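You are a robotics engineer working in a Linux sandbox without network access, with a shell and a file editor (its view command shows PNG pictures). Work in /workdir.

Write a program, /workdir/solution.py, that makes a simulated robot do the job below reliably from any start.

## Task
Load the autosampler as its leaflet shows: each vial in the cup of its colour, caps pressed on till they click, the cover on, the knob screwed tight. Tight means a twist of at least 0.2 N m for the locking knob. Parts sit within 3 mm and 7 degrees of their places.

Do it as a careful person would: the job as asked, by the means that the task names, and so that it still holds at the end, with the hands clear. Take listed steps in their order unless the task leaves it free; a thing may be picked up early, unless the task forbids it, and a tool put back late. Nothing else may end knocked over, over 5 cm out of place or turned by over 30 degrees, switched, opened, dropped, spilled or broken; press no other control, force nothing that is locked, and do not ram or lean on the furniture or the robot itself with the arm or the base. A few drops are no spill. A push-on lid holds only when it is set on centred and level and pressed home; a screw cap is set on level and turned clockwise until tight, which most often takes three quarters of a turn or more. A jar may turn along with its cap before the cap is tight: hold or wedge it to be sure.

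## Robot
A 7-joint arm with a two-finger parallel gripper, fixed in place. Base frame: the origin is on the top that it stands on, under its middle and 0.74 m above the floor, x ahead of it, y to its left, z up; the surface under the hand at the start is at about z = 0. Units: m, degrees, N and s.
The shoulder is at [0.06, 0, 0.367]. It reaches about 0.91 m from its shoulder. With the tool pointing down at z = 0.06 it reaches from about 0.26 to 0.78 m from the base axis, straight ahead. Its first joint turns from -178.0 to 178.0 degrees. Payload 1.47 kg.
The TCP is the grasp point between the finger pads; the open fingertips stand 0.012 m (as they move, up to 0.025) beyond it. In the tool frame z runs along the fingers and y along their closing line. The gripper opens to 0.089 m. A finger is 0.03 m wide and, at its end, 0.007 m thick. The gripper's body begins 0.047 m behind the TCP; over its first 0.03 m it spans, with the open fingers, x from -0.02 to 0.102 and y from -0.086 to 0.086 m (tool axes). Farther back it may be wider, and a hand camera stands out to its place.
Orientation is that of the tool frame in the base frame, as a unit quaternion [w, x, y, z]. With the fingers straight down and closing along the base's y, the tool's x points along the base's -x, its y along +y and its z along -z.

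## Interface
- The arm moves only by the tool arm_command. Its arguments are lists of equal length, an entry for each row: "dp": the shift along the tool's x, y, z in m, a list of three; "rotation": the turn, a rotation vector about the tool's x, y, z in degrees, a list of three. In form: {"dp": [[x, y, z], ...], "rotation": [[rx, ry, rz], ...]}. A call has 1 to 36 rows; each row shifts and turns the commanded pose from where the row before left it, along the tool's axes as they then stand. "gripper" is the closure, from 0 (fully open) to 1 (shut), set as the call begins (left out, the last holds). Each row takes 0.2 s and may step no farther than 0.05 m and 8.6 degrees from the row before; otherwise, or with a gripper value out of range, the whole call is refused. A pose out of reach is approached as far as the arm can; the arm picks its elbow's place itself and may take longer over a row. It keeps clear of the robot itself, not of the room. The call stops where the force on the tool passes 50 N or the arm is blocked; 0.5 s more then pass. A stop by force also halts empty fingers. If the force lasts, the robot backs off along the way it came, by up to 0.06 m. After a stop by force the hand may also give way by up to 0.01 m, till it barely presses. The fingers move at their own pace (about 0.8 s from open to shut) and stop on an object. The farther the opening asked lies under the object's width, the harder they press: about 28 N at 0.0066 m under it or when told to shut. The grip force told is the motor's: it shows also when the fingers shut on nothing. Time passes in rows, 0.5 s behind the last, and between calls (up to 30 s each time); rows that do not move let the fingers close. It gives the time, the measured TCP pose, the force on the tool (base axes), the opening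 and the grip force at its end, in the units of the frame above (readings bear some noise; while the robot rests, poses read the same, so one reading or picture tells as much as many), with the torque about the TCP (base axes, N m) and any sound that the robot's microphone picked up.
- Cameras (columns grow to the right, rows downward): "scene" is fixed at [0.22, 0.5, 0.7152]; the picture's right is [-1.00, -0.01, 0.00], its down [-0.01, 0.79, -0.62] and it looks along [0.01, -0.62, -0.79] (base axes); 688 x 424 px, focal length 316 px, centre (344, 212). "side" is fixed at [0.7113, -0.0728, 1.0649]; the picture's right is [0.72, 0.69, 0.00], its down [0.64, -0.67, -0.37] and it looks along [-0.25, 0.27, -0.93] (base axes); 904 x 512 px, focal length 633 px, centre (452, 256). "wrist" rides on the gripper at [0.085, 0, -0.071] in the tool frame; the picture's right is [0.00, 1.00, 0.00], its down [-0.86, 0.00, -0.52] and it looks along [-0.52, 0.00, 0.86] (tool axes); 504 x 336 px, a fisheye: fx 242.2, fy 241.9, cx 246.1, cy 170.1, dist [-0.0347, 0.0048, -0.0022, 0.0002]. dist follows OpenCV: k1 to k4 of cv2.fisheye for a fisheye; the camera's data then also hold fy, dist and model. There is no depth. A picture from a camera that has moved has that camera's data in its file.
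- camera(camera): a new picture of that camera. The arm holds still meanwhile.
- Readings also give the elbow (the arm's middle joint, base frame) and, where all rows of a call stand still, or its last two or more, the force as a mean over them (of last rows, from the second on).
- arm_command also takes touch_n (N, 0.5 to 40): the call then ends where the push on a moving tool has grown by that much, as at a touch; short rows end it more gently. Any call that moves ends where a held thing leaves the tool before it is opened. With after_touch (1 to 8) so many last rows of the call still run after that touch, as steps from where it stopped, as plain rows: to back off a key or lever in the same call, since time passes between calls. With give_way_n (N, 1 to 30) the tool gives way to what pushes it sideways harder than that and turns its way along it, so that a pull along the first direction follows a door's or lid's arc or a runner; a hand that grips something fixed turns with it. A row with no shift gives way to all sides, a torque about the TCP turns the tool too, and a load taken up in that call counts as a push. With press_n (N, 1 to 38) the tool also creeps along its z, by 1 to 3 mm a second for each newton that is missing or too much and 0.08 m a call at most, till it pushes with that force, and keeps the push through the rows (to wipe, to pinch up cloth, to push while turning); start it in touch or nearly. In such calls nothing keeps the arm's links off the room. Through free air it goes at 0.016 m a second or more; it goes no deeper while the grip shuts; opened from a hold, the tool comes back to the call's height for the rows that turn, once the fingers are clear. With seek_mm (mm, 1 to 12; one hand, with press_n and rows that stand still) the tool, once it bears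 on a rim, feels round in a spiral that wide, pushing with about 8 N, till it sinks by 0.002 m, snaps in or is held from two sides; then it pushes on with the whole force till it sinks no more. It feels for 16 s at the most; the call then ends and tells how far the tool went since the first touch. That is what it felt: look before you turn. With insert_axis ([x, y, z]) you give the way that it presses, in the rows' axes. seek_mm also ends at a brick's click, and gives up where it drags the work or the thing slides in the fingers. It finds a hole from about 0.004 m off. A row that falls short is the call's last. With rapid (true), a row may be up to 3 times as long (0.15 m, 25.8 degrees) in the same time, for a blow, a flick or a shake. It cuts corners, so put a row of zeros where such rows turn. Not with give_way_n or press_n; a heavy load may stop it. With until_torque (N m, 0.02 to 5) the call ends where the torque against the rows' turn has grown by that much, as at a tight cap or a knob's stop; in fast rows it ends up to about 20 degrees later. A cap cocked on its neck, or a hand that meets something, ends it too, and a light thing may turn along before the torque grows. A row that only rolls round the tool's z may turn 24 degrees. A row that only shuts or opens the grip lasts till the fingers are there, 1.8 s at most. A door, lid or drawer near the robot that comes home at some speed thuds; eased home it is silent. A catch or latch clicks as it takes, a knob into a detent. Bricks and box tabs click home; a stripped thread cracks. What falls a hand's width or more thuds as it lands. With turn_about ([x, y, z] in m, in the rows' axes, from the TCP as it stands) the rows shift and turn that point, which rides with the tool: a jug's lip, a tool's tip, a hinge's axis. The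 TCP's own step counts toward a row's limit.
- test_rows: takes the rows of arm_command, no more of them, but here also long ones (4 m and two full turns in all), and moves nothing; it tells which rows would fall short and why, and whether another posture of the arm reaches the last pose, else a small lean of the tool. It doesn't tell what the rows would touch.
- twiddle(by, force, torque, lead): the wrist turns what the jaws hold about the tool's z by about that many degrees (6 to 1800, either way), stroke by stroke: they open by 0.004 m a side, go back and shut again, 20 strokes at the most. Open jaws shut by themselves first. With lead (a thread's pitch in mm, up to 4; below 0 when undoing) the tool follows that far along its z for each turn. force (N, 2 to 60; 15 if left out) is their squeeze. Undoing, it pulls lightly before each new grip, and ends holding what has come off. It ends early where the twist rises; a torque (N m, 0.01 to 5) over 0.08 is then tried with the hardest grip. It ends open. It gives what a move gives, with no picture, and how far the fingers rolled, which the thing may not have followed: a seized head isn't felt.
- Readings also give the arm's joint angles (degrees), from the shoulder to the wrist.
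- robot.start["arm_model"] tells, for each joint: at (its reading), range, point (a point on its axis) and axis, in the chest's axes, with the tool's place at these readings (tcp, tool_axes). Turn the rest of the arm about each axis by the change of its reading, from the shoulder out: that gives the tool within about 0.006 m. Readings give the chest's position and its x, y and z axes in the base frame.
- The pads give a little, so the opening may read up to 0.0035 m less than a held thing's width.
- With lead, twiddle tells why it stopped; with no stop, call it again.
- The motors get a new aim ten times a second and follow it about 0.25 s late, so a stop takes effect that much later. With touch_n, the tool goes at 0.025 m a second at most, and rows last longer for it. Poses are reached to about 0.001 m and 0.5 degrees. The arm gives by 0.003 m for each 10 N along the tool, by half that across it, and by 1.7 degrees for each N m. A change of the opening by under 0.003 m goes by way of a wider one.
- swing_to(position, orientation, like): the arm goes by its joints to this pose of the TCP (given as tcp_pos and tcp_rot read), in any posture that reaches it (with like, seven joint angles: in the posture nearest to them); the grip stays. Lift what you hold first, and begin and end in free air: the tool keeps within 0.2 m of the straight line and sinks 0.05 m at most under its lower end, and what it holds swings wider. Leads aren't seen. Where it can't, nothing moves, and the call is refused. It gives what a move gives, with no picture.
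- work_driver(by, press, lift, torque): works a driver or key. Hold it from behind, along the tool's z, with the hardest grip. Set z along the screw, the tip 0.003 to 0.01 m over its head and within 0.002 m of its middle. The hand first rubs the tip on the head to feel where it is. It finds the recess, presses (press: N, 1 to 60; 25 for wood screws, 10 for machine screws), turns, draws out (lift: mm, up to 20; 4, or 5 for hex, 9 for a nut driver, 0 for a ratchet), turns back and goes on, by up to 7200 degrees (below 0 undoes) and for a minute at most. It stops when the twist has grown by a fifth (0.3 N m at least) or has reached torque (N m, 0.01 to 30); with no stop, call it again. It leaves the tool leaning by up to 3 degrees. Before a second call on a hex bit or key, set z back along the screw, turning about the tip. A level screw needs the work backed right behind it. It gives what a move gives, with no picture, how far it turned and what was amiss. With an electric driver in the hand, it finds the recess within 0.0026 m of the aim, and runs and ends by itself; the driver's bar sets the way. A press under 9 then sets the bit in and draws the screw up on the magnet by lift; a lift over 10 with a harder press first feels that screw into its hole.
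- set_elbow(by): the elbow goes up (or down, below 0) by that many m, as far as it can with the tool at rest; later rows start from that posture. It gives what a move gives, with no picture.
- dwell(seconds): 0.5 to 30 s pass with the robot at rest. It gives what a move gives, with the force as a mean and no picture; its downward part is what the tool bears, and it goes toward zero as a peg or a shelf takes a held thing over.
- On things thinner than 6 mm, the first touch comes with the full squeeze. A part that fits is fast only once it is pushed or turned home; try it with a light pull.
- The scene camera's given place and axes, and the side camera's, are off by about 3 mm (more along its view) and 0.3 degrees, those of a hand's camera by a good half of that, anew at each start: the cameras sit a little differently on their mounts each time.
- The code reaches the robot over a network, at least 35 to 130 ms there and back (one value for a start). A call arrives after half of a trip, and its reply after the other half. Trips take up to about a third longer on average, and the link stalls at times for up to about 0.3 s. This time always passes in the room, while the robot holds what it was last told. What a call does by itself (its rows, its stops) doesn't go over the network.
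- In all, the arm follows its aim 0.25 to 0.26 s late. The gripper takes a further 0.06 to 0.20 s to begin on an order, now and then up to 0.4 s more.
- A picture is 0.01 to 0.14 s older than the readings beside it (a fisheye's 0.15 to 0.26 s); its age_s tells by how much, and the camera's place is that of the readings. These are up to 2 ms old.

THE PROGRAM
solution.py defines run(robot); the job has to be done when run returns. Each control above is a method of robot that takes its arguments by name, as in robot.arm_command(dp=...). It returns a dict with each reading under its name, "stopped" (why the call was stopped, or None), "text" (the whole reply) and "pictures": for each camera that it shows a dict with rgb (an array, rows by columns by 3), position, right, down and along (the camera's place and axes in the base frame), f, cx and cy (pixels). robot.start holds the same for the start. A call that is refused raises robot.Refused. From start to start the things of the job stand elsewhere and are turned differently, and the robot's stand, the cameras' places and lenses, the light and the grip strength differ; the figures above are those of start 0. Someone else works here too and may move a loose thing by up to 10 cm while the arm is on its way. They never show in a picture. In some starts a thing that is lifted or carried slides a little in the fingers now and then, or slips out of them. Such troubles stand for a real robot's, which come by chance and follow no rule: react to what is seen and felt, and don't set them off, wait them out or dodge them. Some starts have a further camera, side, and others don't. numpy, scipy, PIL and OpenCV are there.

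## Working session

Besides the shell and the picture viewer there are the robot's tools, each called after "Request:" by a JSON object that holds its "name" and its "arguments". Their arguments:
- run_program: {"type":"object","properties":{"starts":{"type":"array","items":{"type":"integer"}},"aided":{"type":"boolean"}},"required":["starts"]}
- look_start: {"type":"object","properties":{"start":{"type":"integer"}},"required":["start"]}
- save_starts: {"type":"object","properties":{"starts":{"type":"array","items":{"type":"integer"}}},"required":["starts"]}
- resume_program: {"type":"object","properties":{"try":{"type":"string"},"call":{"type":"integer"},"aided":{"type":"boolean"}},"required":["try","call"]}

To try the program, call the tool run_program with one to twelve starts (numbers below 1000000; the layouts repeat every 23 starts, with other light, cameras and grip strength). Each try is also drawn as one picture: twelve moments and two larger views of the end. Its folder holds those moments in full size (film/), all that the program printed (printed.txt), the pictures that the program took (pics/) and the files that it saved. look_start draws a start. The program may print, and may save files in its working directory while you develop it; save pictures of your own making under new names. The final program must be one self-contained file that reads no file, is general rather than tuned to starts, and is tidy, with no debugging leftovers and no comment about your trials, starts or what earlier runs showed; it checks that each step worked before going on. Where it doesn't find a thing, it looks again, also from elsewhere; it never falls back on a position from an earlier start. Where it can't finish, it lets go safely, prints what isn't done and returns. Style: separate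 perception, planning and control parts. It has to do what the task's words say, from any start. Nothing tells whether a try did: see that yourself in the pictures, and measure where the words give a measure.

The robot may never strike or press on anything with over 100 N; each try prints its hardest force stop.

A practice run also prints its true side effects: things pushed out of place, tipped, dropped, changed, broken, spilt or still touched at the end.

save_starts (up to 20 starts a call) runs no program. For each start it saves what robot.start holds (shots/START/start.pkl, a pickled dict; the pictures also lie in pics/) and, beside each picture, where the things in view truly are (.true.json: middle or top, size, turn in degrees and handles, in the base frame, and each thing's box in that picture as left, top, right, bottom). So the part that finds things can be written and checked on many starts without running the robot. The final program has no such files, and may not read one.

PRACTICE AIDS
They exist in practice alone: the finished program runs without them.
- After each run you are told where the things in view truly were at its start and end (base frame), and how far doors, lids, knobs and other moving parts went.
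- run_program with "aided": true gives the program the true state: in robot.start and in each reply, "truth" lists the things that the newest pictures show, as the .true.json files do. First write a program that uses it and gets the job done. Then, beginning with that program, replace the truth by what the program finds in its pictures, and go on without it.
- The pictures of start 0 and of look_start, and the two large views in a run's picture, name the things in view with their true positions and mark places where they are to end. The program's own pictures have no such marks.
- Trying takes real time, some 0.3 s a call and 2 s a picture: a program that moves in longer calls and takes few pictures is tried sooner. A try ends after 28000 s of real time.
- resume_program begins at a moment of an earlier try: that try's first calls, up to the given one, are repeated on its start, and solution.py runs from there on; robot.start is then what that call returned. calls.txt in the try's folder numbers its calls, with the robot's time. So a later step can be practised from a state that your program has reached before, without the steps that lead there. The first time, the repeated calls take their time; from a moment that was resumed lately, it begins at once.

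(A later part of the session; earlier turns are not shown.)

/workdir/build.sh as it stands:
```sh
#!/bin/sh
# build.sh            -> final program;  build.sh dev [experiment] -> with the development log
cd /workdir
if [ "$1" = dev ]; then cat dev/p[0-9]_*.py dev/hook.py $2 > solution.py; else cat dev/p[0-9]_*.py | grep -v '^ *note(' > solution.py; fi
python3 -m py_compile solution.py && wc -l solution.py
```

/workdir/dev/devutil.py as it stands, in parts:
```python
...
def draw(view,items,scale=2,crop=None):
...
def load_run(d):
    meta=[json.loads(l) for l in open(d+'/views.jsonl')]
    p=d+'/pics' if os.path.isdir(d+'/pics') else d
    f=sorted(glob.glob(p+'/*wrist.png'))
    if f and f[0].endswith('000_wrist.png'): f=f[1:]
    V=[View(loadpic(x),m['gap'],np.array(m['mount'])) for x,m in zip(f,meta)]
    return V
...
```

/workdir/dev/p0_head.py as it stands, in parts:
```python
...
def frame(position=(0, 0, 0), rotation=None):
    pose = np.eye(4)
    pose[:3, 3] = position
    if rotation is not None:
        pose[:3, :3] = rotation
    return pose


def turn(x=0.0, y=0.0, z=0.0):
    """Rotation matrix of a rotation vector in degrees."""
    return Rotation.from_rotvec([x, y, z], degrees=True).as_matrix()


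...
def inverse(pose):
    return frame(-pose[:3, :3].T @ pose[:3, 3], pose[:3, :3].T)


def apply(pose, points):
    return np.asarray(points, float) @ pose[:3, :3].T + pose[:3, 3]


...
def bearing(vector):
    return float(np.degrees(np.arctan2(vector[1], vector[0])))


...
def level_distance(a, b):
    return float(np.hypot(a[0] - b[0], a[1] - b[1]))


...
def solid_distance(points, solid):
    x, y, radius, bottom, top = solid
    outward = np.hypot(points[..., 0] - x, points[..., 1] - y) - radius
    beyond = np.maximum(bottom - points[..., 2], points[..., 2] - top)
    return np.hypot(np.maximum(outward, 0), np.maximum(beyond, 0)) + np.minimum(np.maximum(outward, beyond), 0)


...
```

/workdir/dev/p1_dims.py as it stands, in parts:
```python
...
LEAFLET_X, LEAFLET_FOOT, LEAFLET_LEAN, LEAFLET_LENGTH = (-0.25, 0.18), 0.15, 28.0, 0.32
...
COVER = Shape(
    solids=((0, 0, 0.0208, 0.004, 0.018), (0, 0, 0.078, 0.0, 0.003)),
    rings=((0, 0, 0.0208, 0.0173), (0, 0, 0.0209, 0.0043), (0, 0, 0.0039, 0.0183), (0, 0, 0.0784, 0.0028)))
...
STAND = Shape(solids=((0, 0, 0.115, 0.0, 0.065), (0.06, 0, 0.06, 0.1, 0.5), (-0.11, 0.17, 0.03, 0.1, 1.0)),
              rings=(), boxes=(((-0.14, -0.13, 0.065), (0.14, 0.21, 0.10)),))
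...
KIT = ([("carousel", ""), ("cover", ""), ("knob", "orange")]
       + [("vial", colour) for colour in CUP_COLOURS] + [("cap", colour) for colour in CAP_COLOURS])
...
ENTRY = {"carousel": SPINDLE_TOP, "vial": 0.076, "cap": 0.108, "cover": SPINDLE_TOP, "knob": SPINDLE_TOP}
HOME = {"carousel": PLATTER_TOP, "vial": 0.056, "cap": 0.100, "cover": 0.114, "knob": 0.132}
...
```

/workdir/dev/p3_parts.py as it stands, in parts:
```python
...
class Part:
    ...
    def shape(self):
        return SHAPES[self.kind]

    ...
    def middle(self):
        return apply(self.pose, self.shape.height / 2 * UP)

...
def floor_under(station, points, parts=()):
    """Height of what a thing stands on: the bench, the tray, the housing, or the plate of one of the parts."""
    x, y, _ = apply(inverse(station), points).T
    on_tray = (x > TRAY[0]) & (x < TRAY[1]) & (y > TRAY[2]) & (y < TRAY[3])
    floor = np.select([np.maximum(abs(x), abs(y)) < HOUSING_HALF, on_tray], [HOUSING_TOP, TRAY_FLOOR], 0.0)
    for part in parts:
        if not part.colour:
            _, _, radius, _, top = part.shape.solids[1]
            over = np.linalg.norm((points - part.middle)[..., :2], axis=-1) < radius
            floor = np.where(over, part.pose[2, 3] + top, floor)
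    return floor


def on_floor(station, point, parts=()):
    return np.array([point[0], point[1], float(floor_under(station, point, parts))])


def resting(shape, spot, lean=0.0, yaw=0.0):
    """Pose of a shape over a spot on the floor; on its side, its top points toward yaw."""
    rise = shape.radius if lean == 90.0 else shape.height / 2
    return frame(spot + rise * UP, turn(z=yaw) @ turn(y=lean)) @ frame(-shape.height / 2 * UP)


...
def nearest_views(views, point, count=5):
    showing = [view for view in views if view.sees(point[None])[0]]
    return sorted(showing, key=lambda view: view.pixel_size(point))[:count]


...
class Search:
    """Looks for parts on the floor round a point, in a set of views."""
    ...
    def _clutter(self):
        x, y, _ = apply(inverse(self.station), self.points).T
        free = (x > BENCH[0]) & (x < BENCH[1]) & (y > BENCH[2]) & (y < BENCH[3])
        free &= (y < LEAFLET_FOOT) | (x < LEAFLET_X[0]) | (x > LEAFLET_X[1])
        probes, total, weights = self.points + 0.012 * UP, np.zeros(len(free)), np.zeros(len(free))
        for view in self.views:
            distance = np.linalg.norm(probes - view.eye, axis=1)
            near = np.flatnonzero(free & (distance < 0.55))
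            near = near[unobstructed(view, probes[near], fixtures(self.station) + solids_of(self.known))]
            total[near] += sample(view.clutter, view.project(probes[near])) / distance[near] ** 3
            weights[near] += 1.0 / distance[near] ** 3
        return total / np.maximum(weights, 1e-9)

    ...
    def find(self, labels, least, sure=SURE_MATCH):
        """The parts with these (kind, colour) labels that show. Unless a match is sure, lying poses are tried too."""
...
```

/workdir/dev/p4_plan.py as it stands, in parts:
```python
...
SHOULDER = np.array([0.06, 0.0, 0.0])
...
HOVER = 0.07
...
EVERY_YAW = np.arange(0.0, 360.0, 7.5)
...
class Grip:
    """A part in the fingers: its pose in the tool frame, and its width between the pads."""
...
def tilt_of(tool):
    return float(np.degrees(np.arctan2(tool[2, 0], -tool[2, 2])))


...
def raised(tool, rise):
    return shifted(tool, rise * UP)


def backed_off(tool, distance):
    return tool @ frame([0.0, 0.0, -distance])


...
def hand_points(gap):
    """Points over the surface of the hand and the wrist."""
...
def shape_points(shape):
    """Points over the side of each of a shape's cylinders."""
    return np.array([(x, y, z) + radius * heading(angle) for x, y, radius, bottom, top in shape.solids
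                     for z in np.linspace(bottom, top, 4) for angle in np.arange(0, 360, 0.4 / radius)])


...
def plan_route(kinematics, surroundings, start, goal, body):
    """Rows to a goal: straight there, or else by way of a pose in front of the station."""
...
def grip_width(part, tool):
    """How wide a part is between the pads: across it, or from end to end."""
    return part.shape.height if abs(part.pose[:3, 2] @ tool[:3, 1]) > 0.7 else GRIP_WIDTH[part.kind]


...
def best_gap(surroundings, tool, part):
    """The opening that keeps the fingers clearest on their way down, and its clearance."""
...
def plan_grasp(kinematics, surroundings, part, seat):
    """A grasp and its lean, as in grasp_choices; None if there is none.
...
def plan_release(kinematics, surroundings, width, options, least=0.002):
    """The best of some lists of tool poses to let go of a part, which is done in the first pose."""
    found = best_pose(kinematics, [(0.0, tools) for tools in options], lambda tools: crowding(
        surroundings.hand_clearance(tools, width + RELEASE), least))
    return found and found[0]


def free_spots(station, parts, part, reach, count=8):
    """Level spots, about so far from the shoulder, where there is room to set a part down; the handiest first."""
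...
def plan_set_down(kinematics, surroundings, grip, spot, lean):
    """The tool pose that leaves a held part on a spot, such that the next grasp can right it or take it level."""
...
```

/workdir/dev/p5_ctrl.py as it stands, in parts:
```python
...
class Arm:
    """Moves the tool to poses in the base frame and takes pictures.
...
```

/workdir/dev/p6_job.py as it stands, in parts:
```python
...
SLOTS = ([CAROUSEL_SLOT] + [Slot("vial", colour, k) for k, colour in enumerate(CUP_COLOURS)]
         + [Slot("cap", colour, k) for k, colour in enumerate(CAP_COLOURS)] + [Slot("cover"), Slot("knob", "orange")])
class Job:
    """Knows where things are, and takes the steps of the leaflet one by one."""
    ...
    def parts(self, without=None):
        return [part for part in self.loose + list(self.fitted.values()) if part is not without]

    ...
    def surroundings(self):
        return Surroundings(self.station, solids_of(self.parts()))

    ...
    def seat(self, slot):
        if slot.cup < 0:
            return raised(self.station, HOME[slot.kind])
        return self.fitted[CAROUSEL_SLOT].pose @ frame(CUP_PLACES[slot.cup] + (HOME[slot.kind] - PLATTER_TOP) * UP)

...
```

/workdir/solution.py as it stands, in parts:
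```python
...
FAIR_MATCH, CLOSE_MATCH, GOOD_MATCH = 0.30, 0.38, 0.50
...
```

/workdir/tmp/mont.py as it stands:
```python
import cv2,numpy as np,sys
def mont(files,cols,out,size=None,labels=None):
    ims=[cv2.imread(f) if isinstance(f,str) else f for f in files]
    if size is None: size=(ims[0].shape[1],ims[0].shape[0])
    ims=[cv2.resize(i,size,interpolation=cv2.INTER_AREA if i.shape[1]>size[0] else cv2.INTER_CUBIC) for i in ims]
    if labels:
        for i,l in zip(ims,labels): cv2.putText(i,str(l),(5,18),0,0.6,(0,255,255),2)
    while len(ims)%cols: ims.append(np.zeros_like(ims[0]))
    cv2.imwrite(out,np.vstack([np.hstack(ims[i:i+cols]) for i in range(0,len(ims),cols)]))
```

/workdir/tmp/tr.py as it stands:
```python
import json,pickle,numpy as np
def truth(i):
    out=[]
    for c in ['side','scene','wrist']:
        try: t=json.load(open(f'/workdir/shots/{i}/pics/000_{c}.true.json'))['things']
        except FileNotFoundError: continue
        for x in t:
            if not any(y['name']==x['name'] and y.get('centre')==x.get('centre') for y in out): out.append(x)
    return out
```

```bash
cd /workdir && cat dev/hook.py dev/e11.py dev/e12.py; echo ------; cat tmp/d1.py tmp/d3.py tmp/d6.py; echo -----; cat tmp/g4.py; cat tmp/lg.sh; cat dev/devutil.py
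```

```text
# ---- development log
import json as _json, time as _time, pickle as _pickle
np.set_printoptions(precision=4, suppress=True, linewidth=170)
_call, _look = Arm.call, Arm.look
_log = open("log.txt", "a")
_n = [0]
def log(*a):
    print(*a, file=_log, flush=True)
def note(tag, *a):
    if len(a) == 4 and isinstance(a[1], np.ndarray) and a[1].shape == (4, 4):
        log(tag, str(a[0]), 'was', np.round(a[1][:3, 3] * 1e3, 1), 'd', np.round((a[2] - a[1])[:3, 3] * 1e3, 1), 'rot', np.round(a[1][:3, :3] @ rotation_between(a[1], a[2]), 1), 'score %.2f' % a[3])
    else: log(tag, *a)
def _logged_call(self, name, **k):
    r = _call(self, name, **k); _n[0] += 1
    if name == 'camera':
        self.truth = r.get('truth'); return r
    skip = ('text', 'pictures', 'truth', 'tcp_pos', 'tcp_rot', 'ft_force', 'wrist_torque', 'finger_gap', 'grip_force', 'joint angles', 'elbow', 'chest position', 'chest axes', 'clock', 'stopped', 'mean force', "joints allow a turn about the tool's z of")
    extra = {a: (b[:260] if isinstance(b, str) else b) for a, b in r.items() if a not in skip}
    if r['stopped'] and not any(a.startswith('stopped') for a in extra): extra['stopped'] = r['stopped']
    opts = {a: (np.round(b, 3).tolist() if not isinstance(b, bool) else b) for a, b in k.items() if a not in ('dp', 'rotation', 'position', 'orientation', 'like', 'insert_axis')}
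    log('  #%d %.1f %s n%d %s ->' % (_n[0], r['clock'], name[:5], len(k.get('dp', [])), opts or ''), np.round(self.pose[:3, 3] * 1e3, 1), 'r%.0f t%.1f' % (roll_of(self.pose), tilt_of(self.pose)),
        'F', np.round(r.get('mean force', r['ft_force']), 1), 'g%.1f/%.0f' % (r['finger_gap'] * 1e3, r['grip_force']), 'q3=%d' % r['joint angles'][2], extra or '')
    return r
_pics = [0]
def _logged_look(self):
    v = _look(self); _pics[0] += 1; v.number = _pics[0]
    log('  #%d picture %d' % (_n[0], _pics[0]), 'rerr', np.round(self.reading_error * 1e3, 1), 'pose-aim', np.round((self.pose - self.aim)[:3, 3] * 1e3, 1))
    with open('views.jsonl', 'a') as f:
        f.write(_json.dumps(dict(gap=self.gap, mount=self.mount_error.tolist(), clock=self.reading['clock'], call=_n[0], truth=self.truth)) + '\n')
    return v
Arm.call, Arm.look = _logged_call, _logged_look

# ---- stress test: my own drops and aiming errors
_rng = np.random.default_rng()
P_DROP = {"cap": 0.2, "knob": 0.6, "vial": 0.06, "cover": 0.15, "carousel": 0.0}
OFFSETS = (0.0, 0.0015, 0.0025, 0.0035)
_go, _line_up = Job.go, Job.line_up
_dropped = Counter()
def _go_dropping(self, goal):
    part = self.carried
    if part and not _dropped[id(part)] and _dropped[part.kind] < {"cap": 2}.get(part.kind, 1) and goal[2, 3] > 0.12 and level_distance(goal[:3, 3], self.station[:3, 3]) < 0.1:
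        _dropped[id(part)] = 1
        if _rng.random() < P_DROP[part.kind]:
            path = self.route(goal) or []
            ks = [k for k, t in enumerate(path) if k > 4 and level_distance(t[:3, 3], self.station[:3, 3]) > 0.15 + part.shape.radius]
            if ks:
                k = _rng.choice(ks); _dropped[part.kind] += 1
                self.arm.follow(path[:k])
                if part.colour:
                    tilted = raised(self.arm.aim, 0.02) @ frame(rotation=turn(y=_rng.uniform(10, 45) * (-1 if level_distance(self.arm.aim[:3, 3], SHOULDER) < 0.42 else 1)))
                    if self.surroundings().hand_clearance([tilted], 0.03) > 0.02: self.arm.move(tilted)
                log("INJECT DROP", part, np.round(self.arm.pose[:3, 3] * 1e3))
                self.arm.set_gap(GRIP_WIDTH[part.kind] + 0.02); self.arm.move(raised(self.arm.aim, 0.03)); self.arm.set_gap(0.0)
                self.check_grip()
    _go(self, goal)
_off = set()
def _line_up_off(self, slot):
    tool = _line_up(self, slot)
    if slot.kind == "cap" and slot not in _off:
        _off.add(slot)
        shift = _rng.choice(OFFSETS) * heading(_rng.uniform(0, 360))
        log("INJECT OFFSET", np.round(tool[:3, :3].T @ shift * 1e3, 1))
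        tool = shifted(tool, shift)
        self.arm.move(raised(tool, 0.012))
    return tool
Job.go, Job.line_up = _go_dropping, _line_up_off

# ---- experiment: how steadily does a cap sit between the pads at different squeezes
def run(robot):
    job = Job(robot); job.survey(); arm = job.arm
    rng = np.random.default_rng()
    def state():
        v = arm.look(); t = v.tool
        caps = [o for o in arm.truth if 'cap' in o['name'] and 'centre' in o and np.linalg.norm(np.array(o['centre']) - apply(t, [0, 0, 0.01])) < 0.05]
        if not caps: return None
        o = min(caps, key=lambda o: np.linalg.norm(np.array(o['centre']) - apply(t, [0, 0, 0.02])))
        return np.round(apply(inverse(t), o['centre']) * 1e3, 1).tolist() + [o['tilt'], round(arm.gap * 1e3, 1), arm.reading['grip_force']]
    known = [o['centre'] for o in robot.start['truth'] if 'cap' in o['name']]
    caps = [p for p in job.loose if p.kind == 'cap' and 0.28 < level_distance(p.middle, SHOULDER) < 0.66 and min(level_distance(p.middle, c) for c in known) < 0.01]
    unders = [0.03, 0.0045, 0.003]
    for k in range(9):
        if not caps: break
        part = caps[k % len(caps)]; under = unders[(k + k // 3) % 3]
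        try:
            tool, lean = job.hover_over(part, None)
            if lean is not None: continue
            arm.move(backed_off(tool, HOVER - 0.025)); arm.lower(tool, 4.0)
            if not arm.is_at(tool, 0.001): arm.lower(tool, 4.0)
            arm.set_gap(max(0.0, GRIP_WIDTH['cap'] - under))
            rows = [state()]
            up = at_height(arm.aim, 0.16); arm.move(up); rows.append(state())
            far = tool_pose(SHOULDER + 0.45 * heading(azimuth(up[:3, 3]) + rng.choice([-25, 25])) + 0.24 * UP, yaw_of(up) - 0.5 * roll_of(up))
            for _ in range(2):
                arm.move(far); arm.move(up)
            rows.append(state())
            log('GRIP', under, rows)
            arm.move(raised(tool, 0.02)); arm.lower(raised(tool, 0.0), 2.0, 0.002); arm.set_gap(0.04); arm.move(raised(tool, 0.05))
        except Trouble as t:
            log('TROUBLE', t); caps.remove(part)
------
exec(open('/workdir/dev/devutil.py').read())
import multiprocessing as mp
cv2.setNumThreads(1)
NAME={'vial carousel':'carousel','carousel cover':'cover','snap cap':'cap'}
def one(i):
    V=load_run(f'data/s{i}'); t=time.time()
    st,sc=locate_station(rough_station(start_views(i)),V[:5]); M=inverse(V[0].given)@V[0].pose
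    for v in V: v.pose=v.given@M
    P=Search(V,st,[],apply(st,[0,-0.1,0]),0.7).find(KIT); t1=time.time()-t
    st=calibrate(st,P,V); M=inverse(V[0].given)@V[0].pose
    miss=list(KIT); [miss.remove(p.label) for p in P]
    T=truth(i); errs=[]; bad=[]
    for p in P:
        if p.kind=='knob': continue
        c=[x for x in T if NAME.get(x['name'],'vial')==p.kind]
        x=min(c,key=lambda x:level_distance(x['centre'],p.middle),default=None); d=level_distance(x['centre'],p.middle) if x else 1
        if d>0.03 and p.kind=='cap' and p.score>0.55: continue
        if d>0.003 or x['tilt']!=p.lean: bad.append((str(p),round(d,3),round(p.score,2),p.lean))
        else:
            errs.append(d)
            if p.kind=='vial' and (x['name']=='blank vial',x['name']=='standard vial')!=(p.colour=='white',p.colour=='brown'): bad.append(('COL',str(p)))
            if p.kind=='carousel': ye=wrap(bearing(p.pose[:2,0])-x['yaw'])
    e=inverse(true_station(i))@st
    print(i,'t %.0f %.0f'%(t1,time.time()-t),'st %.2f'%sc,np.round(e[:2,3]*1e3,1),round(bearing(e[:2,0]),1),'err %.1f'%(max(errs)*1e3),'cy %.1f'%locals().get('ye',99),'n',len(T),'min %.2f'%min(p.score for p in P),'miss',miss,'bad',bad,flush=True)
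    return i,(st,M,[(p.kind,p.pose,p.score,p.colour) for p in P])
ids=[int(a) for a in sys.argv[1:]] or range(23)
with mp.Pool(2) as pool: R=dict(pool.map(one,ids,1))
if len(R)==23: pickle.dump(R,open('tmp/scene.pkl','wb'))
exec(open('/workdir/dev/devutil.py').read())
import multiprocessing as mp
R=pickle.load(open('tmp/scene.pkl','rb'))
class Rb: pass
def job(i):
    rb=Rb(); rb.start=pickle.load(open(f'shots/{i}/start.pkl','rb'))
    j=Job.__new__(Job); j.arm=Arm(rb); j.station,_,P=R[i]; j.loose=[Part(*p) for p in P]; j.fitted={}; j.carried=None
    for p in j.loose:
        if p.kind=='cover': p.pose=frame(p.pose[:3,3],j.station[:3,:3])
    return j
def route(j,a,b,gap,part=None,held=None):
    body=hand_points(round(gap,3))[::3]
    if part is not None: body=np.concatenate([body,apply(held,shape_points(part.shape))])
    return plan_route(j.arm.kinematics,j.surroundings(),a,b,body)
def sim_slot(j,slot,part,cur,out,verbose=False):
    K=j.arm.kinematics
    for n in range(8):
        tool,lean=j.choose_grasp(part,j.seat(slot))
        r=level_distance(part.middle,SHOULDER)
        if tool is None: out.append(f'NOGRASP {part} r{r:.2f} lean{part.lean:.0f}'); j.loose.remove(part); return cur,False
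        g,c=best_gap(j.surroundings(),tool,part)
        if cur is not None and route(j,cur,backed_off(tool,HOVER),g) is None: out.append(f'NOPATH to {part}')
        if verbose or abs(tilt_of(tool))>29 or c<0.005 or (not part.colour and (lean is not None or abs(tilt_of(tool))>1)): out.append(f'{part} r{r:.2f} l{part.lean:.0f} t{tilt_of(tool):.0f} c{c*1e3:.0f} {lean}')
        j.loose.remove(part); held=inverse(tool)@part.pose; w=GRIP_WIDTH[part.kind]
        if part.colour: held=held@frame(rotation=turn(z=bearing(held[1,:3])-90.0))
        if lean is None: break
        for spot in free_spots(j.station,j.parts(),part,0.65 if lean else 0.47):
            t=plan_set_down(K,j.surroundings(),part,held,spot,lean)
            if t is not None and route(j,tool,raised(t,0.025),w,part,held): break
        else: out.append(f'NOSPOT {part}'); return cur,False
        pose=t@held; part.pose=pose; drop=part.middle[2]
        part.pose=resting(part.shape,on_floor(j.station,part.middle),lean,bearing(pose[:3,2 if lean==90 else 0])); j.loose.append(part); cur=raised(t,0.045)
        if drop-part.middle[2]>0.002: out.append('drop%.0f'%((drop-part.middle[2])*1e3))
    else: out.append(f'LOOP {part}'); j.loose.remove(part); return cur,False
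    rise=ENTRY[slot.kind]-HOME[slot.kind]+0.008
    tools=[j.seat(slot)@frame(rotation=turn(z=y))@inverse(held) for y in (EVERY_YAW if part.colour else [0])]
    rel=plan_release(K,j.surroundings(),part,[[t,raised(t,rise)] for t in tools])
    if rel is None: out.append(f'NOREL {slot}'); return cur,False
    if route(j,tool,raised(rel,rise),w,part,held) is None: out.append(f'NOPATH with {part}')
    return raised(rel,0.045),True
def one(i):
    j=job(i); out=[]; t=time.time(); cur=None
    for slot in SLOTS:
        part=min((p for p in j.loose if p.label==slot.label),key=lambda p:level_distance(p.middle,j.station[:3,3]))
        cur,ok=sim_slot(j,slot,part,cur,out)
        part.pose=j.seat(slot); j.fitted[slot]=part
    print(i,'%.0fs'%(time.time()-t),'R%.2f'%level_distance(j.station[:3,3],SHOULDER),'; '.join(out),flush=True)
if __name__=='__main__':
    ids=[int(a) for a in sys.argv[1:]] or range(23)
    with mp.Pool(2) as pool: pool.map(one,ids,1)
exec(open('/workdir/tmp/d3.py').read().replace("__name__=='__main__'","False"))
def one(n):
    rng=np.random.default_rng(n); i=n%23; j=job(i); out=[]; t=time.time()
    kind,lean=[('cap',180.),('cap',90.),('vial',90.),('knob',180.),('knob',90.)][n%5]
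    for slot in SLOTS:
        part=min((p for p in j.loose if p.label==slot.label),key=lambda p:level_distance(p.middle,j.station[:3,3]))
        if slot.kind==kind and (kind=='knob' or rng.random()<0.3 or slot.cup==7): break
        j.loose.remove(part); part.pose=j.seat(slot); j.fitted[slot]=part
    others=j.parts(part)
    while True:
        s=rng.random(); p=part.middle*s+(1-s)*j.station[:3,3]+rng.normal(0,0.04,3)
        x,y,_=apply(inverse(j.station),p)
        new=Part(part.kind,resting(part.shape,on_floor(j.station,p),lean,rng.uniform(0,360)),1,part.colour)
        if max(abs(x),abs(y))>HOUSING_HALF+part.shape.height/2+0.005 and y<LEAFLET_FOOT-0.03 and all(o.distance_to(new.middle)>0.02 for o in others): break
    part.pose=new.pose
    cur,ok=sim_slot(j,slot,part,None,out,True)
    print(n,'ok' if ok else 'FAIL','%.0fs'%(time.time()-t),'at %.0f,%.0f'%(x*1e3,y*1e3),'; '.join(o.replace(str(part)+' ','') for o in out),kind,flush=True)
with mp.Pool(2) as pool: pool.map(one,range(int(sys.argv[1]),int(sys.argv[2])),1)
-----
exec(open('/workdir/dev/devutil.py').read())
class Rb: pass
def job_from_run(d,n0=1,n1=6,n2=16):
    V=load_run(d); rb=Rb(); rb.start=pickle.load(open('shots/4/start.pkl','rb'))
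    j=Job.__new__(Job); j.arm=Arm(rb); j.fitted={}; j.carried=None; j.lost_near=None
    st=rough_station([View(loadpic(x),0.089 if 'wrist' in x else None) for x in sorted(glob.glob(d+'/pics/000_*.png'))] or V[:6])
    j.station,_=locate_station(st,V[n0:n1]); j.loose=Search(V[n0:n2],j.station,[],j.station[:3,3],0.8).find(KIT)
    return j
if __name__=='__main__':
    j=job_from_run('runs/021_start50'); K=j.arm.kinematics; print(j.station[:3,3],len(j.loose))
    for slot in SLOTS[:4]:
        part=min((p for p in j.loose if p.label==slot.label),key=lambda p:level_distance(p.middle,j.station[:3,3])); j.loose.remove(part); part.pose=j.seat(slot); j.fitted[slot]=part
    part=[p for p in j.loose if p.label==('vial','green')][0]; print(part.middle)
    tool,lean=j.choose_grasp(part,j.seat(SLOTS[4])); print(tool[:3,3],roll_of(tool),tilt_of(tool),lean)
    j.loose.remove(part); held=inverse(tool)@part.pose
    sp=free_spots(j.station,j.parts(),part); print(sp)
    places=[(5.*r,resting(part.shape,s,0,y)) for r,s in enumerate(sp) for y in EVERY_YAW[::2]]
    S=j.surroundings()
    rel=plan_release(K,S,part,held,places,HOVER); print(rel[:3,3],roll_of(rel),tilt_of(rel),K.solve([rel,raised(rel,HOVER)]))
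    body=np.concatenate([hand_points(0.022)[::3],apply(held,shape_points(part.shape))])
    goal=raised(rel,0.025)
    print(plan_route(K,S,tool,goal,body) is None)
    for g in (goal,raised(goal,0.06)):
        a=sweep(raised(tool,.09),g,0,1,0); print(np.round(K.solve(a)[1]), np.round(K.solve(a)[0][-3:]))
#!/bin/sh
sed "s/{'stopped in row \([0-9]*\)': .the force on the tool changed by as much.*/TOUCH \1/; s/'stopped in row [0-9]*': .the force on the tool changed by as much.*/TOUCH/; s/; the commanded pose is now the measured one//; s/arm_c //; s/  */ /g" $1/log.txt | cut -c1-${2:-260}
import sys,json,glob,pickle,time,os,subprocess
sys.path.insert(0,'/workdir/tmp')
from mont import mont
for _f in sorted(glob.glob('/workdir/dev/p[0-9]_*.py')): exec(compile(open(_f).read(),_f,'exec'))
np.set_printoptions(precision=4,suppress=True,linewidth=170)
def loadpic(path):
    d=json.load(open(path[:-4]+'.json')); d['rgb']=cv2.imread(path)[...,::-1].copy(); return d
def draw(view,items,scale=2,crop=None):
    im=cv2.resize(np.clip(view.rgb,0,255).astype(np.uint8)[...,::-1],None,fx=scale,fy=scale,interpolation=cv2.INTER_CUBIC)
    for it in items:
        s,p=it[:2]
        pts,_,_=outline(s,p,view,held=len(it)>2 and it[2] is True)
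        if len(pts)==0: continue
        uv=(view.project(apply(p,pts))+0.5)*scale-0.5
        for u in uv: cv2.circle(im,(int(u[0]*16),int(u[1]*16)),12,(255,0,255),-1,cv2.LINE_AA,4)
        if len(it)>2 and isinstance(it[2],str): cv2.putText(im,it[2],(int(uv[:,0].max()),int(uv[:,1].min())),0,0.45,(0,255,255),1)
    if crop is not None:
        c=((view.project(np.array(crop[0]))+0.5)*scale).astype(int); h=crop[1]
        im=cv2.copyMakeBorder(im,h,h,h,h,0)[max(c[1],0):max(c[1],0)+2*h,max(c[0],0):max(c[0],0)+2*h]
        if im.shape[:2]!=(2*h,2*h): im=np.zeros((2*h,2*h,3),np.uint8)
    return im
from tr import truth
def true_station(i):
    cov=[x for x in truth(i%23) if x['name']=='carousel cover'][0]
    return frame(cov['centre'][:2]+[0],turn(z=cov['yaw']))@frame([-0.195,-0.025,0])
def load_run(d):
    meta=[json.loads(l) for l in open(d+'/views.jsonl')]
    p=d+'/pics' if os.path.isdir(d+'/pics') else d
    f=sorted(glob.glob(p+'/*wrist.png'))
    if f and f[0].endswith('000_wrist.png'): f=f[1:]
    V=[View(loadpic(x),m['gap'],np.array(m['mount'])) for x,m in zip(f,meta)]
    return V
def start_views(i):
    return [View(loadpic(x),0.089 if 'wrist' in x else None) for x in sorted(glob.glob(f'/workdir/data/s{i}/000_*.png'))]
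```

```bash
cd /workdir && sh build.sh && ls; ls tries 2>/dev/null | tail -30; ls -d */ | head -50; df -h . | tail -1
```

```text
1808 solution.py
__pycache__
build.sh
data
dev
old
pics
runs
shots
solution.py
start0
tmp
__pycache__/
data/
dev/
old/
pics/
runs/
shots/
start0/
tmp/
/dev/vda        252G  3.2G   79G   4% /
```

```bash
cd /workdir && sed -i 's/\.find(KIT);/.find(KIT,FAIR_MATCH,GOOD_MATCH);/' tmp/d1.py && cat > tmp/d3.py <<'EOF'
exec(open('/workdir/dev/devutil.py').read())
import multiprocessing as mp
R=pickle.load(open('tmp/scene.pkl','rb'))
class Rb: pass
def job(i):
    rb=Rb(); rb.start=pickle.load(open(f'shots/{i}/start.pkl','rb'))
    j=Job.__new__(Job); j.arm=Arm(rb); j.station,_,P=R[i]; j.loose=[Part(*p) for p in P]; j.fitted={}; j.grip=None
    for p in j.loose:
        if p.kind=='cover': p.pose=frame(p.pose[:3,3],j.station[:3,:3])
    return j
def route(j,a,b,gap,part=None,held=None):
    body=hand_points(round(gap,3))[::3]
    if part is not None: body=np.concatenate([body,apply(held,shape_points(part.shape))])
    return plan_route(j.arm.kinematics,j.surroundings(),a,b,body)
def sim_slot(j,slot,part,cur,out,verbose=False):
    K=j.arm.kinematics
    for n in range(8):
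        plan=plan_grasp(K,j.surroundings(),part,j.seat(slot))
        r=level_distance(part.middle,SHOULDER)
        if plan is None: out.append(f'NOGRASP {part} r{r:.2f} lean{part.lean:.0f}'); j.loose.remove(part); return cur,False
        tool,lean=plan
        g,c=best_gap(j.surroundings(),tool,part)
        if cur is not None and route(j,cur,backed_off(tool,HOVER),g) is None: out.append(f'NOPATH to {part}')
        if verbose or abs(tilt_of(tool))>29 or c<0.005 or (not part.colour and (lean is not None or abs(tilt_of(tool))>1)): out.append(f'{part} r{r:.2f} l{part.lean:.0f} t{tilt_of(tool):.0f} c{c*1e3:.0f} {lean}')
        j.loose.remove(part); held=inverse(tool)@part.pose; w=grip_width(part,tool)
        if part.colour and part.lean!=90: held=held@frame(rotation=turn(z=bearing(held[1,:3])-90.0))
        if lean is None: break
        grip=Grip(part,held,w)
        for spot in free_spots(j.station,j.parts(),part,0.65 if lean else 0.47):
            t=plan_set_down(K,j.surroundings(),grip,spot,lean)
            if t is not None and route(j,tool,raised(t,0.025),w,part,held): break
        else: out.append(f'NOSPOT {part}'); return cur,False
        pose=t@held; part.pose=pose; drop=part.middle[2]
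        part.pose=resting(part.shape,on_floor(j.station,part.middle),lean,bearing(pose[:3,2 if lean==90 else 0])); j.loose.append(part); cur=raised(t,0.045)
        if drop-part.middle[2]>0.002: out.append('drop%.0f'%((drop-part.middle[2])*1e3))
    else: out.append(f'LOOP {part}'); j.loose.remove(part); return cur,False
    rise=ENTRY[slot.kind]-HOME[slot.kind]+0.008
    tools=[j.seat(slot)@frame(rotation=turn(z=y))@inverse(held) for y in (EVERY_YAW if part.colour else [0])]
    rel=plan_release(K,j.surroundings(),w,[[t,raised(t,rise)] for t in tools])
    if rel is None: out.append(f'NOREL {slot}'); return cur,False
    if route(j,tool,raised(rel,rise),w,part,held) is None: out.append(f'NOPATH with {part}')
    return raised(rel,0.045),True
def one(i):
    j=job(i); out=[]; t=time.time(); cur=None
    for slot in SLOTS:
        part=min((p for p in j.loose if p.label==slot.label),key=lambda p:level_distance(p.middle,j.station[:3,3]))
        cur,ok=sim_slot(j,slot,part,cur,out)
        part.pose=j.seat(slot); j.fitted[slot]=part
    print(i,'%.0fs'%(time.time()-t),'R%.2f'%level_distance(j.station[:3,3],SHOULDER),'; '.join(out),flush=True)
if __name__=='__main__':
    ids=[int(a) for a in sys.argv[1:]] or range(23)
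    with mp.Pool(2) as pool: pool.map(one,ids,1)
EOF
cp tmp/scene.pkl tmp/scene_old.pkl; export OMP_NUM_THREADS=1; time python3 tmp/d1.py
```

```text
1 t 28 29 st 0.69 [-0.7  0.7] -0.3 err 1.6 cy -0.0 n 16 min 0.59 miss [] bad []
0 t 32 33 st 0.67 [0.9 0.2] 0.2 err 1.5 cy 0.0 n 16 min 0.42 miss [] bad []
2 t 27 28 st 0.75 [ 0.3 -0.7] -0.1 err 1.3 cy 0.4 n 16 min 0.53 miss [] bad []
3 t 28 29 st 0.81 [-0.8 -0. ] -0.2 err 1.5 cy -0.1 n 16 min 0.60 miss [] bad []
4 t 35 37 st 0.80 [-1.2  0.2] -0.1 err 1.7 cy -0.0 n 16 min 0.45 miss [] bad [('white vial', 0.078, 0.45, 0.0)]
5 t 33 34 st 0.67 [ 0.9 -0.6] 0.0 err 1.4 cy 0.2 n 16 min 0.50 miss [] bad []
6 t 36 37 st 0.77 [-0.3  0.7] -0.2 err 2.5 cy -0.1 n 16 min 0.44 miss [] bad [('brown vial', 0.077, 0.47, 0.0), ('white vial', 0.081, 0.44, 0.0)]
7 t 33 34 st 0.66 [0.2 0.4] -0.0 err 1.0 cy 0.0 n 16 min 0.59 miss [] bad []
9 t 30 31 st 0.79 [0.6 0.3] -0.1 err 1.4 cy -0.0 n 16 min 0.51 miss [] bad []
8 t 33 34 st 0.73 [-1.   0.2] -0.2 err 1.3 cy -0.0 n 16 min 0.56 miss [] bad []
10 t 30 31 st 0.68 [0.5 0.2] 0.1 err 1.2 cy 0.0 n 16 min 0.58 miss [] bad []
11 t 31 32 st 0.82 [-0.9  0.6] 0.0 err 1.9 cy -0.1 n 16 min 0.50 miss [] bad []
12 t 33 34 st 0.68 [-1.   1.2] -0.1 err 2.0 cy -0.3 n 16 min 0.52 miss [] bad []
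13 t 37 38 st 0.77 [ 0.2 -0.9] 0.1 err 1.9 cy -0.0 n 16 min 0.41 miss [] bad [('white vial', 0.067, 0.41, 0.0)]
14 t 36 37 st 0.65 [-1.7 -0.7] 0.3 err 2.7 cy 0.3 n 16 min 0.44 miss [] bad []
15 t 31 33 st 0.77 [ 0.8 -0.1] -0.0 err 1.1 cy -0.0 n 16 min 0.57 miss [] bad []
16 t 34 35 st 0.80 [-0.8  0.4] 0.0 err 1.5 cy -0.3 n 16 min 0.55 miss [] bad []
17 t 32 33 st 0.81 [0.4 0.6] -0.1 err 1.8 cy -0.0 n 16 min 0.52 miss [] bad []
18 t 33 35 st 0.65 [ 0.3 -1. ] 0.0 err 1.5 cy -0.1 n 16 min 0.52 miss [] bad []
19 t 36 37 st 0.80 [0.9 0.1] -0.1 err 1.8 cy -0.1 n 16 min 0.48 miss [] bad [('white vial', 0.531, 0.51, 0.0)]
20 t 33 35 st 0.69 [-0.8 -0.7] -0.1 err 1.3 cy 0.0 n 16 min 0.56 miss [] bad []
21 t 33 35 st 0.71 [0.6 0.7] -0.1 err 1.2 cy -0.0 n 16 min 0.51 miss [] bad []
22 t 34 35 st 0.83 [-0.6 -0.5] -0.2 err 1.3 cy -0.0 n 16 min 0.57 miss [] bad []
real	6m44.284s
user	12m41.011s
sys	0m3.627s
```

```bash
cd /workdir && export OMP_NUM_THREADS=1; cat > tmp/i1.py <<'EOF'
exec(open('/workdir/dev/devutil.py').read())
A=pickle.load(open('tmp/scene_old.pkl','rb')); B=pickle.load(open('tmp/scene.pkl','rb'))
for i in range(23):
    a=[Part(*p) for p in A[i][2]]; b=[Part(*p) for p in B[i][2]]
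    for p in b:
        d=min(level_distance(p.middle,q.middle) for q in a if q.label==p.label)
        if d>0.003: print(i,p,p.middle,round(p.score,2),apply(inverse(B[i][0]),p.middle),'old',[(q.middle,round(q.score,2)) for q in a if q.label==p.label])
EOF
python3 tmp/i1.py; diff <(sed -n '/^class Search/,/^def locate_station/p' old/dev_025/p3_parts.py) <(sed -n '/^class Search/,/^def locate_station/p' dev/p3_parts.py)
```

```text
4 white vial [ 0.7526 -0.3096  0.04  ] 0.45 [-0.2514 -0.016   0.04  ] old [(array([ 0.5556, -0.0266,  0.026 ]), 0.41)]
6 brown vial [0.8042 0.1878 0.04  ] 0.47 [-0.2519  0.0589  0.04  ] old [(array([0.6574, 0.2905, 0.032 ]), 0.58), (array([0.5277, 0.3355, 0.0111]), 0.39)]
6 white vial [0.7508 0.2411 0.04  ] 0.44 [-0.2515 -0.0166  0.04  ] old [(array([0.4389, 0.2713, 0.026 ]), 0.33)]
13 white vial [0.7489 0.3122 0.04  ] 0.41 [-0.2507 -0.0151  0.04  ] old [(array([0.4179, 0.4706, 0.026 ]), 0.39)]
19 white vial [-0.0499 -0.0977  0.026 ] 0.51 [ 0.4539 -0.3402  0.026 ] old [(array([0.5081, 0.321 , 0.026 ]), 0.33)]
9c9
<         self.points[:, 2] = floor_under(station, self.points)
---
>         self.points[:, 2] = floor_under(station, self.points, known)
20c20
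<             near = near[unobstructed(view, probes[near], fixtures(self.station))]
---
>             near = near[unobstructed(view, probes[near], fixtures(self.station) + solids_of(self.known))]
26,32c26,34
<         """The peaks of a map, from the highest down, that no known part explains."""
<         values = values.flatten()
<         while values.max() > least:
<             spot = self.points[values.argmax()]
<             values[np.linalg.norm((self.points - spot)[:, :2], axis=1) < spacing] = 0.0
<             if all(part.distance_to(spot) > 0.004 for part in self.known):
<                 yield spot
---
>         """The peaks of a map, from the highest down, beside the known parts."""
>         left = np.flatnonzero(values > least)
>         left = left[np.argsort(-values.flat[left])]
>         for part in self.known:
>             left = left[part.distance_to(self.points[left] + 0.02 * UP * (not part.colour)) > 0.006]
>         while len(left):
>             spot = self.points[left[0]]
>             left = left[np.linalg.norm((self.points[left] - spot)[:, :2], axis=1) > spacing]
>             yield spot
45c47
<         found = on_floor(self.station, part.middle)
---
>         found = on_floor(self.station, part.middle, self.known)
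81,82c83,84
<     def find(self, labels):
<         """The parts with these (kind, colour) labels that show."""
---
>     def find(self, labels, least, sure=SURE_MATCH):
>         """The parts with these (kind, colour) labels that show. Unless a match is sure, lying poses are tried too."""
92c94
<         self._accept(fits, wanted, GOOD_MATCH)
---
>         self._accept(fits, wanted, sure)
96c98
<         self._accept(fits, wanted, FAIR_MATCH)
---
>         self._accept(fits, wanted, least)
```

```bash
cd /workdir && export OMP_NUM_THREADS=1; python3 - <<'EOF'
import re
p='dev/p3_parts.py'; s=open(p).read()
s=s.replace('''    """Height of what a thing stands on: the bench, the tray, the housing, or the plate of one of the parts."""''','''    """Height of what a thing stands on: the bench, the tray, the housing, or the cover if it is among the parts."""''')
s=s.replace('''        if not part.colour:
            _, _, radius, _, top = part.shape.solids[1]
''','''        if part.kind == "cover":
            _, _, radius, _, top = COVER.solids[1]
''')
s=s.replace('''        free &= (y < LEAFLET_FOOT) | (x < LEAFLET_X[0]) | (x > LEAFLET_X[1])
''','''        free &= (y < LEAFLET_FOOT) | (x < LEAFLET_X[0]) | (x > LEAFLET_X[1])
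        free &= solid_distance(self.points, STAND.solids[0]) > 0.02
''')
open(p,'w').write(s)
EOF
python3 tmp/d1.py 4 6 13 19; cp tmp/scene_old.pkl tmp/scene.pkl; python3 tmp/d3.py
```

```text
6 t 26 27 st 0.77 [-0.3  0.7] -0.2 err 2.5 cy -0.1 n 16 min 0.32 miss [('vial', 'brown')] bad []
4 t 28 29 st 0.80 [-1.2  0.2] -0.1 err 1.7 cy -0.0 n 16 min 0.40 miss [] bad []
19 t 26 27 st 0.80 [0.9 0.1] -0.1 err 1.8 cy -0.1 n 16 min 0.33 miss [] bad [('white vial', 0.098, 0.33, 0.0)]
13 t 27 28 st 0.77 [ 0.2 -0.9] 0.1 err 1.9 cy -0.0 n 16 min 0.40 miss [] bad []
0 6s R0.51 blue cap r0.82 l0 t38 c8 0.0; red cap r0.82 l0 t38 c8 0.0
1 7s R0.54 carousel r0.72 l0 t7 c8 None
2 6s R0.46 
3 7s R0.55 carousel r0.79 l0 t-30 c8 None
4 6s R0.55 carousel r0.74 l0 t7 c8 None; green vial r0.81 l0 t30 c8 0.0
5 6s R0.54 red cap r0.79 l0 t30 c8 0.0; orange knob r0.82 l0 t38 c8 0.0
6 6s R0.53 teal vial r0.81 l0 t30 c8 0.0; brown vial r0.58 l90 t52 c8 0.0
7 6s R0.49 
8 6s R0.53 white vial r0.80 l0 t30 c8 0.0
9 7s R0.55 carousel r0.74 l0 t7 c8 None; yellow vial r0.83 l0 t38 c8 0.0
10 7s R0.54 
11 8s R0.53 
12 7s R0.45 
13 8s R0.54 carousel r0.73 l0 t7 c8 None; yellow vial r0.81 l0 t30 c8 0.0
14 7s R0.51 red cap r0.82 l0 t38 c8 0.0
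15 7s R0.49 
16 7s R0.54 carousel r0.72 l0 t7 c8 None; blue cap r0.49 l0 t0 c4 None
17 7s R0.53 
18 8s R0.52 
19 6s R0.45 
20 6s R0.54 carousel r0.72 l0 t7 c8 None
21 8s R0.49 red cap r0.17 l0 t-38 c5 0.0
22 7s R0.55 carousel r0.73 l0 t7 c8 None; orange vial r0.83 l0 t38 c8 0.0; blue cap r0.51 l0 t0 c3 None
```

```bash
cd /workdir && export OMP_NUM_THREADS=1; cat > tmp/i2.py <<'EOF'
exec(open('/workdir/dev/devutil.py').read())
A=pickle.load(open('tmp/scene_old.pkl','rb'))
ims=[]
for i,label in ((6,('vial','brown')),(19,('vial','white'))):
    V=load_run(f'data/s{i}'); st,M,P=A[i]
    for v in V: v.pose=v.given@M
    print([(x['name'],x['centre'],x['tilt']) for x in truth(i) if x['name'] in('blank vial','standard vial')])
    p=min((Part(*p) for p in P if (p[0],p[3])==label),key=lambda p:p.score); print(p.middle,p.score,p.lean)
    for v in nearest_views(V,p.middle,4): ims.append(draw(v,[(p.shape,p.pose)],3,(p.middle,150)))
cv2.imwrite('tmp/m1.png',np.vstack([np.hstack(ims[:4]),np.hstack(ims[4:8])]))
EOF
python3 tmp/i2.py
```

```text
[('blank vial', [0.438, 0.272, 0.026], 0), ('standard vial', [0.527, 0.336, 0.011], 90), ('standard vial', [0.656, 0.291, 0.032], 0)]
[0.5277 0.3355 0.0111] 0.39181069526015744 90.0
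[('blank vial', [0.509, 0.322, 0.026], 0), ('standard vial', [0.64, 0.23, 0.032], 0), ('standard vial', [0.498, 0.188, 0.032], 0)]
[0.5081 0.321  0.026 ] 0.3348449940087229 0.0
```

View /workdir/tmp/m1.png

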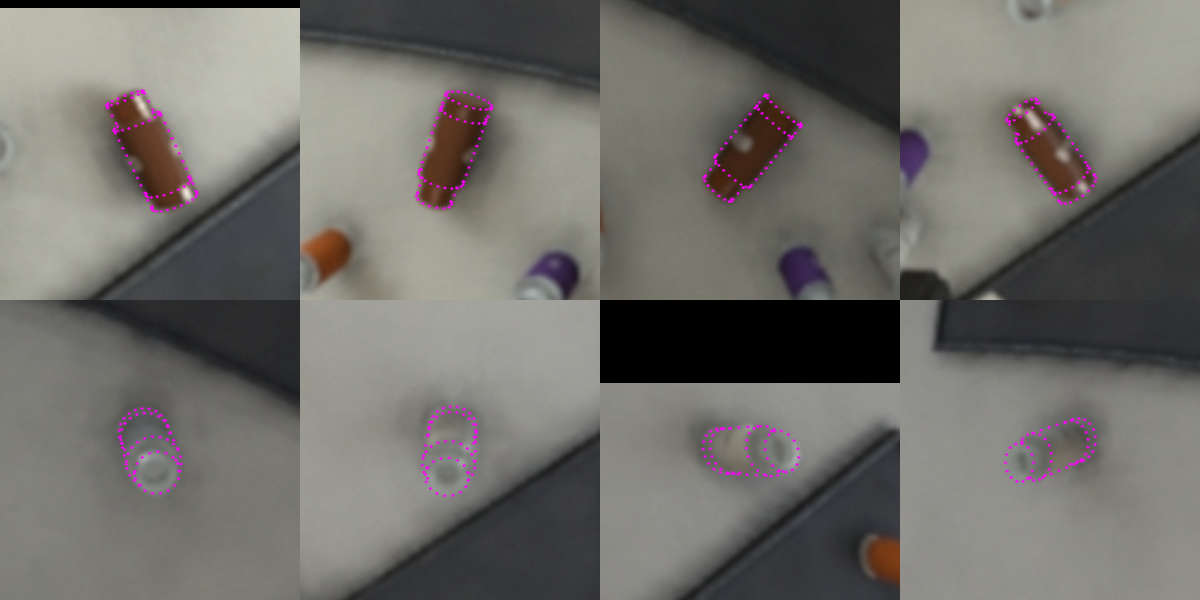

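```bash
cd /workdir && export OMP_NUM_THREADS=1; grep -h "^hover white vial" runs/02[0-9]*/log.txt | sed 's/.*score //' | sort | tr '\n' ' '; echo; cat > tmp/i3.py <<'EOF'
exec(open('/workdir/dev/devutil.py').read())
A=pickle.load(open('tmp/scene_old.pkl','rb'))
i=19; V=load_run(f'data/s{i}'); st,M,P=A[i]
for v in V: v.pose=v.given@M
P=Search(V,st,[],st[:3,3],0.8).find(KIT,FAIR_MATCH,GOOD_MATCH)
p=[p for p in P if p.label==('vial','white')][0]; print(p.middle,p.score)
ims=[draw(v,[(p.shape,p.pose)],3,(p.middle,150)) for v in nearest_views(V,p.middle,4)]
cv2.imwrite('tmp/m1.png',np.hstack(ims))
EOF
python3 tmp/i3.py
```

```text
0.61 0.62 0.62 0.62 0.64 0.64 0.66 0.66 0.72 0.74 0.75 0.75 0.76 0.77 0.77 0.77 0.78 0.78 0.79 0.79 0.81 0.83 0.83 0.83 0.83 0.84 0.86 0.93 0.98 
[0.5081 0.3212 0.026 ] 0.32544467308226566
```

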